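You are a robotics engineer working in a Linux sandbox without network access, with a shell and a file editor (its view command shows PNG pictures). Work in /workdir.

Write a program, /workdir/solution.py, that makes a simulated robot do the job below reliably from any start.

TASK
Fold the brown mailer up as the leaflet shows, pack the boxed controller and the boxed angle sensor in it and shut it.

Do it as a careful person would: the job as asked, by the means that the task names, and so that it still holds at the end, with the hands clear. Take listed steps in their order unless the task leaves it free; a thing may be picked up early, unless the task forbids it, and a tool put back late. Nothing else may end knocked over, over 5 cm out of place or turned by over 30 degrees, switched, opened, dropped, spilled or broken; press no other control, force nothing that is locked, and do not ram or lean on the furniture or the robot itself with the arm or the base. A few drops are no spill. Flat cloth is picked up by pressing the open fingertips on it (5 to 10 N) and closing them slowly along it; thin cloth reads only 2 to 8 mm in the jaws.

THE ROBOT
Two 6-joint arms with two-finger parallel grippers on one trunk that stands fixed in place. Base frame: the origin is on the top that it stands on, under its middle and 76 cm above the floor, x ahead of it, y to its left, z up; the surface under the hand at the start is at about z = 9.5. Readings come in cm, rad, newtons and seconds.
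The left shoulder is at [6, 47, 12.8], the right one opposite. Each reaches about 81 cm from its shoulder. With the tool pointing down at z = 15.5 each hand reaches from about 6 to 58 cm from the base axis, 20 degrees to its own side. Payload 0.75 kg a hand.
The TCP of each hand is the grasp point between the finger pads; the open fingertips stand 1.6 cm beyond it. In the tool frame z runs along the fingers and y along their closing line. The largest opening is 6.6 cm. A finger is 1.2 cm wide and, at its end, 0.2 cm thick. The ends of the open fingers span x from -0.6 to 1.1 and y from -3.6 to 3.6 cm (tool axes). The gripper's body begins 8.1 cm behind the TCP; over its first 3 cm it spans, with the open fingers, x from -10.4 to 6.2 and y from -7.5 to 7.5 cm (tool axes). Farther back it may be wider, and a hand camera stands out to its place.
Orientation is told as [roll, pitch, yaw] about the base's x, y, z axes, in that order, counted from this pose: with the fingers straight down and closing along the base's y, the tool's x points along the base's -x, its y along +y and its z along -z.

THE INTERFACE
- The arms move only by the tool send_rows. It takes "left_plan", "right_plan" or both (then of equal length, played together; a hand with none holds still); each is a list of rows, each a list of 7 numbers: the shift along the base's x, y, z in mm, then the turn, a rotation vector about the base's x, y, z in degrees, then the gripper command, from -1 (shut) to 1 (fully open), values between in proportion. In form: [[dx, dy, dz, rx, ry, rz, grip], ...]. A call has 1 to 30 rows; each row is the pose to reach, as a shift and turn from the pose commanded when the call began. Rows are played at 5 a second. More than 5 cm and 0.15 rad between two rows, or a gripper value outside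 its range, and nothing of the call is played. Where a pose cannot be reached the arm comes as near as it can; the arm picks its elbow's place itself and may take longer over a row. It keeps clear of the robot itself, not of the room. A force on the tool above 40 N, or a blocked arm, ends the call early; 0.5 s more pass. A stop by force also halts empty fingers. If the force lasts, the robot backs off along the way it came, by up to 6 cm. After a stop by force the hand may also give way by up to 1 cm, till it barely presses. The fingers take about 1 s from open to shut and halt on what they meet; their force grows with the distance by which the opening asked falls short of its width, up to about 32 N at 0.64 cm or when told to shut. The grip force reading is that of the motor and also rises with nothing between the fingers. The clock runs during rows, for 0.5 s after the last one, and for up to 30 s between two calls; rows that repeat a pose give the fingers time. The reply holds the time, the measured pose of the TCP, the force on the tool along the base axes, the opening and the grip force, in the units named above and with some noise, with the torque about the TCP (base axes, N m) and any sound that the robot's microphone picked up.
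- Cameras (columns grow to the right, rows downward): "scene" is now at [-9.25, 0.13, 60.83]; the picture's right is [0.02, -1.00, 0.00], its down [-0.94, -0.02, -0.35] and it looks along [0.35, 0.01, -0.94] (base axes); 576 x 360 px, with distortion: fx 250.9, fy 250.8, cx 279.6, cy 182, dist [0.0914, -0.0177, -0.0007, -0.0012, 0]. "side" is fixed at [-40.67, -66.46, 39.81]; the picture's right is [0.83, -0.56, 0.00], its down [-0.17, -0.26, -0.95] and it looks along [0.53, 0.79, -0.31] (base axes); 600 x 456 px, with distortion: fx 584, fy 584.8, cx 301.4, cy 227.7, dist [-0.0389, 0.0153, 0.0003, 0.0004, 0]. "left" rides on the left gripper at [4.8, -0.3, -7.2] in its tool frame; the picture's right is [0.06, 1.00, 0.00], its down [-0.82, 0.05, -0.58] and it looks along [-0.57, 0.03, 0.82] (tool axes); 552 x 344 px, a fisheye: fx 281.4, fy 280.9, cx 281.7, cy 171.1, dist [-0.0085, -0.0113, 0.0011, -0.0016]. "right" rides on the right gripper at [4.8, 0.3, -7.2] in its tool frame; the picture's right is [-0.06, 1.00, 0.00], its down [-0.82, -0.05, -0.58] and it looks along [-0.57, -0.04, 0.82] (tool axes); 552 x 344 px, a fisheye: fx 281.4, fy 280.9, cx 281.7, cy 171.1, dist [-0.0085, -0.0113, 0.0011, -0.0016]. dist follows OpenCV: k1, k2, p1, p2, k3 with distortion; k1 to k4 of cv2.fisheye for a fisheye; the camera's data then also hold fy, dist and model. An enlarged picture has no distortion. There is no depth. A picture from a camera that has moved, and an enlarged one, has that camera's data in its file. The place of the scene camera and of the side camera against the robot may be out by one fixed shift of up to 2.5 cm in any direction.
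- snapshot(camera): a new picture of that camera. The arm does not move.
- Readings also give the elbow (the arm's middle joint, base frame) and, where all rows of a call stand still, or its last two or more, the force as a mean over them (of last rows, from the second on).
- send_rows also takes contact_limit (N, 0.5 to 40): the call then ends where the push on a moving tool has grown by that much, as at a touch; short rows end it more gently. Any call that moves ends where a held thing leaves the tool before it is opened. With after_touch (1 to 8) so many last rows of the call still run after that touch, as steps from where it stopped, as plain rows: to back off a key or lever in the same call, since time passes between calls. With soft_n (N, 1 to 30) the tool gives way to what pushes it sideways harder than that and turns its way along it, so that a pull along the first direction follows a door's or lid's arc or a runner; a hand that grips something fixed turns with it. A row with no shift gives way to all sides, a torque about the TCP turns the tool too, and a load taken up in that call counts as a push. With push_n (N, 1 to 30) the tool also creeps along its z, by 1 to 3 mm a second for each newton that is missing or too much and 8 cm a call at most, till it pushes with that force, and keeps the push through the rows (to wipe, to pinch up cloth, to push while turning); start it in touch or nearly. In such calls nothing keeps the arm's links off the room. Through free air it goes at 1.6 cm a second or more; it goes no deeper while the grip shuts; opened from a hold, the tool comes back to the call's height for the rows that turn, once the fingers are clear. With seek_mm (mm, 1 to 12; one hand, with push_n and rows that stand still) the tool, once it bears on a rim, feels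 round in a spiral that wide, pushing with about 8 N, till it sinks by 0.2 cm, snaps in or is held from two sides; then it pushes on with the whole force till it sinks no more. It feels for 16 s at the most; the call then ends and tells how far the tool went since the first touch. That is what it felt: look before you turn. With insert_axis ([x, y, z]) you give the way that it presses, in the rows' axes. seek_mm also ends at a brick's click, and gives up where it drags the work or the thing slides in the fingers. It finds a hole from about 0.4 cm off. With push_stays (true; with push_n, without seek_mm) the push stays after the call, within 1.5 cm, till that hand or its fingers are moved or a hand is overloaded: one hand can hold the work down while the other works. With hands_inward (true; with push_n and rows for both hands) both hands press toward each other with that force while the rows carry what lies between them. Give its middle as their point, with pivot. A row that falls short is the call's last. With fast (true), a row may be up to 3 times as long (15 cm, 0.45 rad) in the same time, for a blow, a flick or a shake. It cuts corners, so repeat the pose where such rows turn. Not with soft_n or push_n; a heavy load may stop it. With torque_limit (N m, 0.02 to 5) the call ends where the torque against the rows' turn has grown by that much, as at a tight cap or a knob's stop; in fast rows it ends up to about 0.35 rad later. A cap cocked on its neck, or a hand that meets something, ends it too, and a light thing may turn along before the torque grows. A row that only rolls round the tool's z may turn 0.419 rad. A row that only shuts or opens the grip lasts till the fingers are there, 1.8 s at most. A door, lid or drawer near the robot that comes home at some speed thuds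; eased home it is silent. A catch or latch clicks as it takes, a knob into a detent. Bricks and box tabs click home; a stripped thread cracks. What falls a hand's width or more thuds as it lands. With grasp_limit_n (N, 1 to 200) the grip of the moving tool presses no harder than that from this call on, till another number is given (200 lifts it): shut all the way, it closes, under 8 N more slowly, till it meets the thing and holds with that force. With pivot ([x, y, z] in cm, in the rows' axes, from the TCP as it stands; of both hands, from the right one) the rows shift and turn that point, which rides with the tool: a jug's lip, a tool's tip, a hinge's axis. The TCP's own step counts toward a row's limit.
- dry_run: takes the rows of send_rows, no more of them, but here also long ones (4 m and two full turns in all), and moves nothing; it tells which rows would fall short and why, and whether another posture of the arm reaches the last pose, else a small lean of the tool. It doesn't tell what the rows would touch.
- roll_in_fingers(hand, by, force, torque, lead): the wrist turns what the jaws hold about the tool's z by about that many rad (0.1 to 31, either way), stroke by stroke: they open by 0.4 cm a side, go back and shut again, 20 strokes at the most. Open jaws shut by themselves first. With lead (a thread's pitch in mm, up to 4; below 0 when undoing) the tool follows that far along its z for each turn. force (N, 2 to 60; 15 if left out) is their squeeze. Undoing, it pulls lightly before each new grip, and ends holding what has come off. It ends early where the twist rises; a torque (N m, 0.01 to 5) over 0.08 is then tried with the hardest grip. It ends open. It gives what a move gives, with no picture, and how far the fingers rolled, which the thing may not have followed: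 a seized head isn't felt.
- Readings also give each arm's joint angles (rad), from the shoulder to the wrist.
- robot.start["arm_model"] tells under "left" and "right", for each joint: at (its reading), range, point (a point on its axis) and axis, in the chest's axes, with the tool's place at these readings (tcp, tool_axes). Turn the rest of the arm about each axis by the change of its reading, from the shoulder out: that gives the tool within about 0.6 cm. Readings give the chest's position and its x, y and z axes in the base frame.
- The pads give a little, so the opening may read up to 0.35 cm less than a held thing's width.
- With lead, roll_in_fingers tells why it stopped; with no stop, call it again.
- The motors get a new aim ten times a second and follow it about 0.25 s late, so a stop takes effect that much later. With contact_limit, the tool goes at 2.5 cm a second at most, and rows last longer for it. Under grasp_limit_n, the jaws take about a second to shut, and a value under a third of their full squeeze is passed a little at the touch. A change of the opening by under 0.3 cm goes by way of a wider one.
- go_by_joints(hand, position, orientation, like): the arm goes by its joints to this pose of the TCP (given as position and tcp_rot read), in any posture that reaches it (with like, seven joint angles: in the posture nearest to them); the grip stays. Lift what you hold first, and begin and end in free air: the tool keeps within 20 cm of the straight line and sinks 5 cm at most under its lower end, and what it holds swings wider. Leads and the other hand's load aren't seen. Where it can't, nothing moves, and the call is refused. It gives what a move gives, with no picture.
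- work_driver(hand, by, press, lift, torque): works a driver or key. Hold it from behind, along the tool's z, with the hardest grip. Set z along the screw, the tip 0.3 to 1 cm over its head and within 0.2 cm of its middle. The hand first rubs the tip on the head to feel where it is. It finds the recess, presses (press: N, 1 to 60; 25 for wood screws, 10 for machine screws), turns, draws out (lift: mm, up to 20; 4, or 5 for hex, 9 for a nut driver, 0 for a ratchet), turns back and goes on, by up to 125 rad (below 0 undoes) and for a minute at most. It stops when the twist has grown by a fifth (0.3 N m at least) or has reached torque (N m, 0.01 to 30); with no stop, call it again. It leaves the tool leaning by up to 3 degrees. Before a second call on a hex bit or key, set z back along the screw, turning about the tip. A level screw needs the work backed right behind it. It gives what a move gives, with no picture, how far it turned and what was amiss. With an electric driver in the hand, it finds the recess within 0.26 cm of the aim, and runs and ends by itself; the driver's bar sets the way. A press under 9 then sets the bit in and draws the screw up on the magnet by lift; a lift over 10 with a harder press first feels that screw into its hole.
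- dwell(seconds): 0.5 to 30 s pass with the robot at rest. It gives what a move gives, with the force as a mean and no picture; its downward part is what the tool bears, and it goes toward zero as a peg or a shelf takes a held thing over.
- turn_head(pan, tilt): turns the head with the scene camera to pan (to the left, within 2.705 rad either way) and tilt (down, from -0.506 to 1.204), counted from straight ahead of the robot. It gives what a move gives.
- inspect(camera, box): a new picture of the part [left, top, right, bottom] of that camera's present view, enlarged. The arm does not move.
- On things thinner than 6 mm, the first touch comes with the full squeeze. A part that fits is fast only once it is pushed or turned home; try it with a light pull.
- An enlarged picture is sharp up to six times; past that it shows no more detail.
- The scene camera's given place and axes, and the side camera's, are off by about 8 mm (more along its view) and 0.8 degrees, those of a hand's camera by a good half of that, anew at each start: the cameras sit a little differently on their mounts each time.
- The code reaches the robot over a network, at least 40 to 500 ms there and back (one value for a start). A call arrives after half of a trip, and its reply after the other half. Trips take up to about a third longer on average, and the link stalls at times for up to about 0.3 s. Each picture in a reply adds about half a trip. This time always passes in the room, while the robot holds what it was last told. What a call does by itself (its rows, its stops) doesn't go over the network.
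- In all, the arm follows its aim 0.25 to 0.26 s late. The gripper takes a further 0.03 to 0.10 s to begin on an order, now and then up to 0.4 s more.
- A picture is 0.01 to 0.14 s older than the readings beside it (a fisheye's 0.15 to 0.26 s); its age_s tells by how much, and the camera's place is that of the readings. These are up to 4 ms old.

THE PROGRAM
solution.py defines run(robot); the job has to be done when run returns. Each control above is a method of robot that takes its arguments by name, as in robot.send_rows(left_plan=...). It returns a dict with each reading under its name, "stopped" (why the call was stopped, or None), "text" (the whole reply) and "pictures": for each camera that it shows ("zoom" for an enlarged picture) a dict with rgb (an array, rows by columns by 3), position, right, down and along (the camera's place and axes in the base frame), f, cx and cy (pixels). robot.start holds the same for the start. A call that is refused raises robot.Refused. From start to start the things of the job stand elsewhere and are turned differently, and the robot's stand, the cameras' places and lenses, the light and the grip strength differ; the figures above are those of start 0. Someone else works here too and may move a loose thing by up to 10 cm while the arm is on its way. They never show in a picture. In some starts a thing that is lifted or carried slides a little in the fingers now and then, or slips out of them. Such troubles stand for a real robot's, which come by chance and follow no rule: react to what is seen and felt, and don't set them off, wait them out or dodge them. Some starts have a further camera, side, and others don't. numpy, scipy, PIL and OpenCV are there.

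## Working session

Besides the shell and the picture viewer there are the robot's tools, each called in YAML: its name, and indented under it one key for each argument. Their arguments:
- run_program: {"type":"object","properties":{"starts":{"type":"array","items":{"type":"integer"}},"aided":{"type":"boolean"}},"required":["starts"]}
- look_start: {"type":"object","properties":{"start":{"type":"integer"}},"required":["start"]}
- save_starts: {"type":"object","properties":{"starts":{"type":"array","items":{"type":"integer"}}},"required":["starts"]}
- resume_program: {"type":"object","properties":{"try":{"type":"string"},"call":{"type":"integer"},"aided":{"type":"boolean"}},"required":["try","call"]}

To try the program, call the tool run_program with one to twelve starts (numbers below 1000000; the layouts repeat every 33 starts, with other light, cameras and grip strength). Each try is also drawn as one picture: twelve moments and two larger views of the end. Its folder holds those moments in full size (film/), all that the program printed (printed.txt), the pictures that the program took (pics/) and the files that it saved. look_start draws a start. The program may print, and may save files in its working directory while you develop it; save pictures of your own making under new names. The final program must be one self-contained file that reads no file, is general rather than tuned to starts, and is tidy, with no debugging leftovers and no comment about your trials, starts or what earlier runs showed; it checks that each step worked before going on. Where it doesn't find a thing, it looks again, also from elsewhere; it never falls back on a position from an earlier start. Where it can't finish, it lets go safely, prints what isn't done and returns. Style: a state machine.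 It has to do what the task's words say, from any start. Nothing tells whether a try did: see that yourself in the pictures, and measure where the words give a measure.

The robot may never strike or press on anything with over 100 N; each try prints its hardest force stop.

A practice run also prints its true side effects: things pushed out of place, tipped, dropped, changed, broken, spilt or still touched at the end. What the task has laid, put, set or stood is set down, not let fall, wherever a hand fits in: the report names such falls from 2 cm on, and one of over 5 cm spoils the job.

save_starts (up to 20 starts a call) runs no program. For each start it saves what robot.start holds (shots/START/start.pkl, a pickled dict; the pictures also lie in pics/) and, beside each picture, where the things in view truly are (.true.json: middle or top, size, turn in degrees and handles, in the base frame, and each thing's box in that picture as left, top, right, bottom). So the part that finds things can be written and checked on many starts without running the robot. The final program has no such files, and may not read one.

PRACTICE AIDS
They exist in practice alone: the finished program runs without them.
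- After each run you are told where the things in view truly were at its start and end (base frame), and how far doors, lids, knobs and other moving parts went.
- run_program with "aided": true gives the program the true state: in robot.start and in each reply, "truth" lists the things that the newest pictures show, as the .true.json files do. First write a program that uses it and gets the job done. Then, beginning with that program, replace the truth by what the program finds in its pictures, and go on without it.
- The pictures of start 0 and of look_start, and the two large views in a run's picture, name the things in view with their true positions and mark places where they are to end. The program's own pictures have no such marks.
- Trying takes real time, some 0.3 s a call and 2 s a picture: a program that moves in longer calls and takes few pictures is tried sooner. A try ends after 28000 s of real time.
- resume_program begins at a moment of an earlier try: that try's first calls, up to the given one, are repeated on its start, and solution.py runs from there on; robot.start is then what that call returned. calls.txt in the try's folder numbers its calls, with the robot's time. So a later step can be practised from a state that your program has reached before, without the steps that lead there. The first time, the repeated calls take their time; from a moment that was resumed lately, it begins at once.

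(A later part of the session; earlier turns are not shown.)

```bash
cd /workdir && cat src/b_vision.py src/d_eyes.py
```

```text
# ---------------------------------------------------------------- pictures

DARK = np.log(85)


class View:
    """A picture with its camera's lens and place."""

    def __init__(self, picture):
        self.position = np.array(picture['position'], float)
        self.axes = Rotation.from_matrix(np.array([picture[k] for k in ('right', 'down', 'along')], float).T).as_matrix()
        self.focal = vec(picture['f'], picture.get('fy', picture['f']))
        self.centre = vec(picture['cx'], picture['cy'])
        self.fisheye = picture.get('model') == 'fisheye'
        self.dist = np.array(picture.get('dist', np.zeros(5)), float)
        self.rgb = np.asarray(picture['rgb'])
        self.size = vec(*self.rgb.shape[1::-1])
        red, _, blue = np.moveaxis(np.log(cv2.GaussianBlur(self.rgb.astype(np.float32), (0, 0), 0.6) + 10), 2, 0)
        self.layers = np.dstack([red - blue, blue, red])

    def project(self, points):
        local = (points - self.position) @ self.axes
        k = self.dist
        if self.fisheye:
            radius = np.hypot(local[..., 0], local[..., 1]) + 1e-9
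            angle = np.minimum(np.arctan2(radius, local[..., 2]), 1.4)
            flat = local[..., :2] * (angle * np.polyval([*k[::-1], 1], angle ** 2) / radius)[..., None]
        else:
            flat = local[..., :2] / np.maximum(local[..., 2:], 1e-3)
            x, y = flat[..., 0], flat[..., 1]
            r2 = np.minimum(x * x + y * y, 3)
            scale = np.polyval([k[4], k[1], k[0], 1], r2)
            flat = np.stack([x * scale + 2 * k[2] * x * y + k[3] * (r2 + 2 * x * x),
                             y * scale + 2 * k[3] * x * y + k[2] * (r2 + 2 * y * y)], -1)
        return flat * self.focal + self.centre

    def inside(self, pixels, margin=2):
        return ((pixels > margin) & (pixels < self.size - 1 - margin)).all(-1)

    def sample(self, pixels):
        """Warmth (log red over blue), log blue and log red at a grid of pixels."""
        return cv2.remap(self.layers, pixels.astype(np.float32), None, cv2.INTER_LINEAR, borderMode=cv2.BORDER_REPLICATE)

    def moved(self, shift, rotation_vector, about=None):
        other = copy.copy(self)
        about = self.position if about is None else about
        rotation = turn(rotation_vector)
        other.position, other.axes = about + shift + rotation @ (self.position - about), rotation @ self.axes
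        return other


def make_edges(spacing=0.35):
    """Points along the rim of each panel, with the rim's direction, its outward normal and whether it is a crease."""
    rows = []
    for index, (name, (parent, pivot, axis, outline)) in enumerate(PANELS.items()):
        corners = np.array(outline, float)
        hinges = [(vec(*p), vec(*a), np.array(o) @ vec(*a)) for n, (up, p, a, o) in PANELS.items() if up == name]
        for a, b in zip(corners, np.roll(corners, -1, 0)):
            tangent = unit(b - a)
            normal = vec(tangent[1], -tangent[0])
            normal *= np.sign(normal @ (a - corners.mean(0)))
            if parent and abs(tangent @ axis) > 0.999 and abs((a - pivot) @ normal) < 1e-6:
                continue
            count = max(1, round(np.linalg.norm(b - a) / spacing))
            for t in (np.arange(count) + 0.5) / count:
                p = a + t * (b - a)
                crease = any(abs(tangent @ d) > 0.999 and abs((p - q) @ normal) < 1e-6 and span.min() < p @ d < span.max()
                             for q, d, span in hinges)
                if name != 'front wall' or abs(p[0]) > 1.3:
                    rows.append((index, *p, 0, *tangent, 0, *normal, 0, crease))
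    rows = np.array(rows)
    return rows[:, 0].astype(int), rows[:, 1:4], rows[:, 4:7], rows[:, 7:10], rows[:, 10] > 0


def make_bounds():
    """For each panel, the lines that bound it, as rows (a, b, c) with a u + b v + c < 0 inside."""
    bounds = []
    for _, _, _, outline in PANELS.values():
        corners = np.array(outline, float)
        normals = unit(np.roll(corners, -1, 0) - corners) @ [[0, -1], [1, 0]]
        normals *= np.sign(((corners - corners.mean(0)) * normals).sum(1))[:, None]
        bounds.append(np.c_[normals, -(normals * corners).sum(1)])
    return bounds


EDGE_PANEL, EDGE_POINT, EDGE_TANGENT, EDGE_NORMAL, EDGE_CREASE = make_edges()
BOUNDS = make_bounds()


def stacked_frames(mailer):
    frames = mailer.frames()
    return np.array([frames[n][0] for n in NAMES]), np.array([frames[n][1] for n in NAMES])


def apply(axes, vectors):
    return np.einsum('nij,nj->ni', axes, vectors)


def first_hit(frames, eye, points):
    """How far along each line from the eye (0) through a point (1) the first card lies; infinite if none does."""
    nearest = np.full(len(points), np.inf)
    for axes, origin, bounds in zip(*frames, BOUNDS):
        start, ray = (eye - origin) @ axes, (points - eye) @ axes
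        t = -start[2] / np.where(abs(ray[:, 2]) < 1e-9, 1e-9, ray[:, 2])
        hit = ((start[:2] + t[:, None] * ray[:, :2]) @ bounds[:, :2].T + bounds[:, 2]).max(1) < 0.02
        nearest = np.where(hit & (t > 0) & (t < nearest), t, nearest)
    return nearest


class Outline:
    """The mailer's edges that a view should show, and where the picture has them."""

    def __init__(self, mailer, view, reach):
        frames = stacked_frames(mailer)
        axes = frames[0][EDGE_PANEL]
        points = apply(axes, EDGE_POINT) + frames[1][EDGE_PANEL]
        tangent, normal = apply(axes, EDGE_TANGENT), apply(axes, EDGE_NORMAL)
        distance = np.linalg.norm(points - view.position, axis=1)
        ray = (points - view.position) / distance[:, None]
        across = unit(np.cross(ray, tangent))
        across *= np.where((across * normal).sum(1) < 0, -1, 1)[:, None]
        seen = (1 - first_hit(frames, view.position, points)) * distance < 0.3
        seen &= view.inside(view.project(points)) & (abs((ray * tangent).sum(1)) < 0.9)
        clear = np.ones(len(points), bool)
        for gap in (0.12, 0.3, 0.55):
            clear &= np.isinf(first_hit(frames, view.position, points + gap * across))
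        keep = seen & clear
        self.panel = EDGE_PANEL[keep]
        face = np.sign((axes[:, :, 2] * across).sum(1))[:, None]
        self.local = (EDGE_POINT + face * CARD / 2 * Z)[keep]
        points = self.points(frames)
        pixels = view.project(points)
        step = (view.project(points + 0.05 * across[keep]) - pixels) / 0.05
        self.normal = unit(view.project(points + 0.05 * tangent[keep]) - pixels) @ [[0, -1], [1, 0]]
        self.normal *= np.sign((self.normal * step).sum(1))[:, None]
        self.scale = (self.normal * step).sum(1)
        self.target, self.weight, self.plain = pixels, np.zeros(len(pixels)), np.zeros(len(pixels))
        if len(pixels):
            self.search(view, pixels, reach)

    def points(self, frames):
        return apply(frames[0][self.panel], self.local) + frames[1][self.panel]

    def search(self, view, pixels, reach):
        """Finds the step from warm card to a paler, greyer ground along each edge's normal."""
        pitch = np.maximum(0.6, 0.06 * self.scale)
        count = int(np.ceil((reach * self.scale / pitch).max())) + 6
        steps = np.arange(-count, count + 1)
        grid = pixels[:, None] + (pitch[:, None] * steps)[..., None] * self.normal[:, None]
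        warmth, blue, red = np.moveaxis(view.sample(grid), 2, 0)

        def mean(values, first, last):
            return sum(np.roll(values, -k, 1) for k in range(first, last + 1)) / (last - first + 1)

        offset = pitch[:, None] * steps / self.scale[:, None]
        score = np.minimum(mean(warmth, -5, -2) - mean(warmth, 2, 5), 0.45)
        score *= (mean(blue, 2, 5) > mean(blue, -5, -2) - 0.15) & (abs(steps) < count - 5) & view.inside(grid, 4)
        slope = np.roll(blue - warmth, -1, 1) - np.roll(blue - warmth, 1, 1)
        merit = (score > 0.22) * (score + 0.4 * np.clip(slope, 0, 0.6)) * np.maximum(0, 1 - 0.5 * (offset / reach) ** 2)
        rows, best = np.arange(len(pixels))[:, None], merit.argmax(1)[:, None]
        around = np.clip(best + np.arange(-2, 5), 0, 2 * count)
        rise = np.roll(np.exp(blue), -1, 1) - np.roll(np.exp(blue), 1, 1)
        pull = np.maximum(rise[rows, around], 1) ** 2
        found = (steps[around] * pull).sum(1) / pull.sum(1)
        self.target = pixels + (pitch * found)[:, None] * self.normal
        self.weight = (merit[rows, best][:, 0] > 0.15) * 1.0
        self.plain = np.maximum(self.weight, np.minimum(red[:, count - 5], red[:, count + 5]) > DARK)

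    def misfit(self, frames, view):
        """How far (cm) each edge lies from where the picture has it."""
        return ((view.project(self.points(frames)) - self.target) * self.normal).sum(1) / self.scale


def fit(build, spread, reaches=(1.6, 1.0, 0.6, 0.4, 0.3, 0.3)):
    """Finds the changes x, expected within `spread`, for which the mailer and the views of build(x) agree best.

    Gives x, its covariance, the number of edge points that agree and their share of those in plain view."""
    spread = np.array(spread, float)
    x = np.zeros(len(spread))
    for reach in reaches:
        mailer, views = build(x)
        outlines = [Outline(mailer, view, reach) for view in views]

        def misfit(x):
            mailer, views = build(x)
            frames = stacked_frames(mailer)
            return np.concatenate([o.misfit(frames, v) for o, v in zip(outlines, views)])

        error = misfit(x)
        slopes = np.array([(misfit(x + 0.01 * d) - error) / 0.01 for d in np.eye(len(x))]).T
        found = np.concatenate([o.weight for o in outlines])
        step = np.zeros(len(x))
        for width in (1.0, 0.5, 0.35, 0.25):
            weight = found / (1 + ((error + slopes @ step) / (width * reach)) ** 2) ** 2 / 0.15 ** 2
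            normal = (slopes.T * weight) @ slopes + np.diag(spread ** -2)
            step = -np.linalg.solve(normal, (slopes.T * weight) @ error + x / spread ** 2)
        x = x + step
    agree = int((found * (abs(error + slopes @ step) < 0.12)).sum())
    return x, np.linalg.inv(normal), agree, agree / max(1, sum(o.plain.sum() for o in outlines))


def search(mailer, view, shift, swing):
    """The mailer, moved by up to `shift` and turned by up to `swing` to where it covers most card in a whole view."""
    warmth, _, red = np.moveaxis(view.layers, 2, 0)
    warmth = warmth - np.median(warmth[red > DARK])
    card = np.where((warmth > 0.25) & (warmth < 1.1), 1, np.where(red > DARK, -1, 0)).astype(np.float32)
    card = cv2.GaussianBlur(card, (0, 0), 1.5)
    frames, outline = stacked_frames(mailer), ~EDGE_CREASE & (np.arange(len(EDGE_CREASE)) % 4 == 0)
    points = (apply(frames[0][EDGE_PANEL], EDGE_POINT - 0.9 * EDGE_NORMAL) + frames[1][EDGE_PANEL])[outline]
    steps = np.arange(-shift, shift + 0.1, 1.0)
    shifts = np.array([(x, y, 0) for x in steps for y in steps])
    best = (-np.inf,)
    for angle in np.arange(-swing, swing + 0.1, 5):
        pixels = view.project((points - mailer.origin) @ turn(angle * Z).T + mailer.origin + shifts[:, None])
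        scores = cv2.remap(card, pixels.astype(np.float32), None, cv2.INTER_LINEAR).mean(1)
        best = max(best, (scores.max() - 1e-4 * abs(angle), angle, scores.argmax()))
    found = Mailer(mailer.origin + shifts[best[2]], mailer.yaw + best[1])
    return found.folded(mailer.fold)


def finger_outline():
    """Points and directions along the silhouette of the open fingertips, in the tool's axes."""
    lines = (((1.45, 4.6, -1), (0.92, 3.45, 1.64)), ((0.92, 3.3, 1.64), (-0.08, 3.3, 1.65)), ((-0.08, 3.3, 1.65), (-0.54, 3.3, -1)))
    rows = [(vec(1, s, 1) * (vec(*a) + t * (vec(*b) - a)), s * vec(1, s, 1) * unit(vec(*b) - a))
            for s in (1, -1) for a, b in lines for t in np.linspace(0.15, 0.85, 9)]
    return np.array([r[0] for r in rows]), np.array([r[1] for r in rows])


def mount_shift(view, tcp, axes):
    """How far (tool axes) a hand's camera sits from its given place, told from its own fingers; None if unclear."""
    local, tangent = finger_outline()
    shift = np.zeros(3)

    def pixels(shift):
        return view.project(tcp + (local - shift) @ axes.T)

    for reach in (36, 24, 12, 6, 4):
        here = pixels(shift)
        normal = unit(pixels(shift - 0.05 * tangent) - here) @ [[0, 1], [-1, 0]]
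        normal *= np.sign(normal[12, 0] * (view.centre[0] - here[12, 0]))
        steps = np.arange(-reach - 4, reach + 5)
        red = view.sample(here[:, None] + steps[:, None] * normal[:, None])[..., 2]
        rise = sum(np.roll(red, -k, 1) - np.roll(red, k, 1) for k in (1, 2, 3)) / 3
        merit = np.minimum(rise, 0.8) * (np.roll(red, 3, 1) < DARK + 0.2) * (abs(steps) <= reach) * (1 - 0.4 * (steps / reach) ** 2)
        rows, around = np.arange(len(here))[:, None], np.clip(merit.argmax(1)[:, None] + np.arange(-3, 4), 0, len(steps) - 1)
        pull = np.maximum((np.roll(np.exp(red), -1, 1) - np.roll(np.exp(red), 1, 1))[rows, around], 1) ** 2
        offset, clear = (steps[around] * pull).sum(1) / pull.sum(1), merit.max(1) > 0.3

        def misfit(shift):
            return np.r_[clear * (((pixels(shift) - here) * normal).sum(1) - offset), shift / 0.4]

        shift = least_squares(misfit, shift, loss='cauchy', f_scale=reach / 4).x
    return shift if (clear & (abs(misfit(shift)[:-3]) < 2)).mean() > 0.75 else None


def table_edge(view):
    """The x of the table's near edge: the line along y at which the picture steps most to a brighter grey."""
    x, y = np.meshgrid(np.arange(-20, -2, 0.1), np.r_[-34:-8:0.5, 8:34:0.5])
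    warmth, _, red = np.moveaxis(view.sample(view.project(np.stack([x, y, 0 * x], -1))), 2, 0)
    rise = abs(red[:, 8:] - red[:, :-8]) * (abs(warmth[:, 8:] - warmth[:, :-8]) < 0.15)
    return float(x[0, 4 + np.median(rise, 0).argmax()])

# ---------------------------------------------------------------- seeing and calibrating

JOINT_SPREAD = np.radians([1.6, 0.9, 0.9, 2.5, 2.0, 2.5])


class Eyes:
    """Takes pictures, corrects their cameras' places, and finds the mailer in them."""

    def __init__(self, robot, hands):
        self.robot, self.hands = robot, hands
        self.scene = None
        self.scene_fix = (np.zeros(3), np.zeros(3))
        self.mount = {hand: np.zeros(6) for hand in HANDS}

    def snapshot(self, camera):
        return View(self.robot.snapshot(camera=camera)['pictures'][camera])

    def wide(self):
        self.scene = self.snapshot('scene')
        return self.scene.moved(*self.scene_fix)

    def close(self, points):
        """An enlarged part of the scene camera's view that holds these points."""
        pixels = self.scene.moved(*self.scene_fix).project(points)
        low, high = np.maximum(pixels.min(0) - 14, 0), np.minimum(pixels.max(0) + 14, self.scene.size)
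        box = [int(v) for v in (*low, *high)]
        return View(self.robot.inspect(camera='scene', box=box)['pictures']['zoom']).moved(*self.scene_fix)

    def mounted(self, hand, view, joints, zero, mount):
        (tcp, axes), (true_tcp, true_axes) = forward(hand, joints), forward(hand, joints + zero)
        view = view.moved(axes @ mount[:3], axes @ mount[3:])
        return view.moved(true_tcp - tcp, turn_vector(true_axes @ axes.T), tcp)

    def from_hand(self, hand):
        arm = self.hands[hand]
        return self.mounted(hand, self.snapshot(hand), arm.joints, arm.zero, self.mount[hand])

    def place_camera(self, mailer, view, pivot, starts):
        """Where a camera must be to see the flat blank as it does: the view, its covariance, and the agreement."""
        results = []
        for start in starts:
            first = view.moved(np.zeros(3), start, pivot)
            x, covariance, agree, share = fit(lambda x: (mailer, [first.moved(x[:3], x[3:], pivot)]),
                                              [1.2] * 3 + [4] * 3, (3, 2.2, 1.5, 1, 0.6, 0.4, 0.3))
            results.append((first.moved(x[:3], x[3:], pivot), covariance, agree, share))
        return max(results, key=lambda result: result[2])

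    def solve(self, mailer, scene, shots, shifts):
        """Finds each arm's joint zeros and each camera's true place from pictures of the blank lying still."""
        given_scene, placed_scene = scene

        def unpack(x):
            return x[:3] * [1, 1, 0], x[2] * Z, {hand: x[3 + 12 * i:15 + 12 * i] for i, hand in enumerate(HANDS)}

        def difference(a, b, pivot):
            rotation = a.axes @ b.axes.T
            return np.r_[a.position + rotation @ (pivot - b.position) - pivot, turn_vector(rotation)]

        def misfit(x):
            shift, spin, arms = unpack(x)
            terms = [difference(placed_scene.moved(shift, spin, mailer.origin), given_scene, given_scene.position)
                     / [1.2, 1.2, 1.2, 0.8, 0.8, 0.8]]
            for hand, own in arms.items():
                known = len(shifts[hand]) > 0
                terms += [own[:6] / JOINT_SPREAD, own[9:] / 0.45,
                          (own[6:9] - np.median(shifts[hand], 0)) / 0.07 if known else own[6:9] / 0.4]
            for hand, joints, given, placed, pivot, weight in shots:
                expected = self.mounted(hand, given, joints, arms[hand][:6], arms[hand][6:])
                terms.append(weight @ difference(placed.moved(shift, spin, mailer.origin), expected, pivot))
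                terms.append((forward(hand, joints + arms[hand][:6])[0] - forward(hand, joints)[0]) / 0.8)
            return np.concatenate(terms)

        result = least_squares(misfit, np.zeros(27), loss='soft_l1', f_scale=2, x_scale='jac')
        shift, spin, arms = unpack(result.x)
        for hand, own in arms.items():
            self.hands[hand].calibrate(own[:6])
            self.mount[hand] = own[6:]
        fix = difference(placed_scene.moved(shift, spin, mailer.origin), given_scene, given_scene.position)
        self.scene_fix = (fix[:3], fix[3:])
        return Mailer(mailer.origin + shift, mailer.yaw + spin[2])

    def refine(self, mailer, views, loose, held):
        names = [name for name in mailer.fold if name in loose or 'top' not in name]

        def build(x):
            trial = copy.copy(mailer)
            trial.origin, trial.axes = mailer.origin + x[:3], turn(x[3:6]) @ mailer.axes
            trial.fold = {**mailer.fold, **{name: mailer.fold[name] + d for name, d in zip(names, x[6:])}}
            return trial, views

        spread = [1.5, 1.5, 0.4 if held else 0.02, *[3 if held else 0.1] * 2, 8] + [loose.get(name, 1.5) for name in names]
        x, covariance, agree, share = fit(build, spread, (2.2, 1.6, 1.0, 0.6, 0.4, 0.3))
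        found = build(x)[0]
        return found, agree, share

    def look(self, mailer, loose=None, hands=(), held=False):
        """The mailer as it now is, given how it was expected; `loose` tells by how much which folds may be off."""
        loose = loose or {}
        if not held:
            mailer = Mailer(mailer.origin, mailer.yaw).folded(mailer.fold)
        views = [self.from_hand(hand) for hand in hands]
        for attempt in range(2):
            frames = stacked_frames(mailer)
            close = self.close(apply(frames[0][EDGE_PANEL], EDGE_POINT) + frames[1][EDGE_PANEL])
            found, agree, share = self.refine(mailer, views + [close], loose, held)
            if share > 0.6 and agree > 40:
                return found
            mailer = search(mailer, self.wide(), 14, 50)
        raise Failed('the mailer is not to be made out in the pictures')
```

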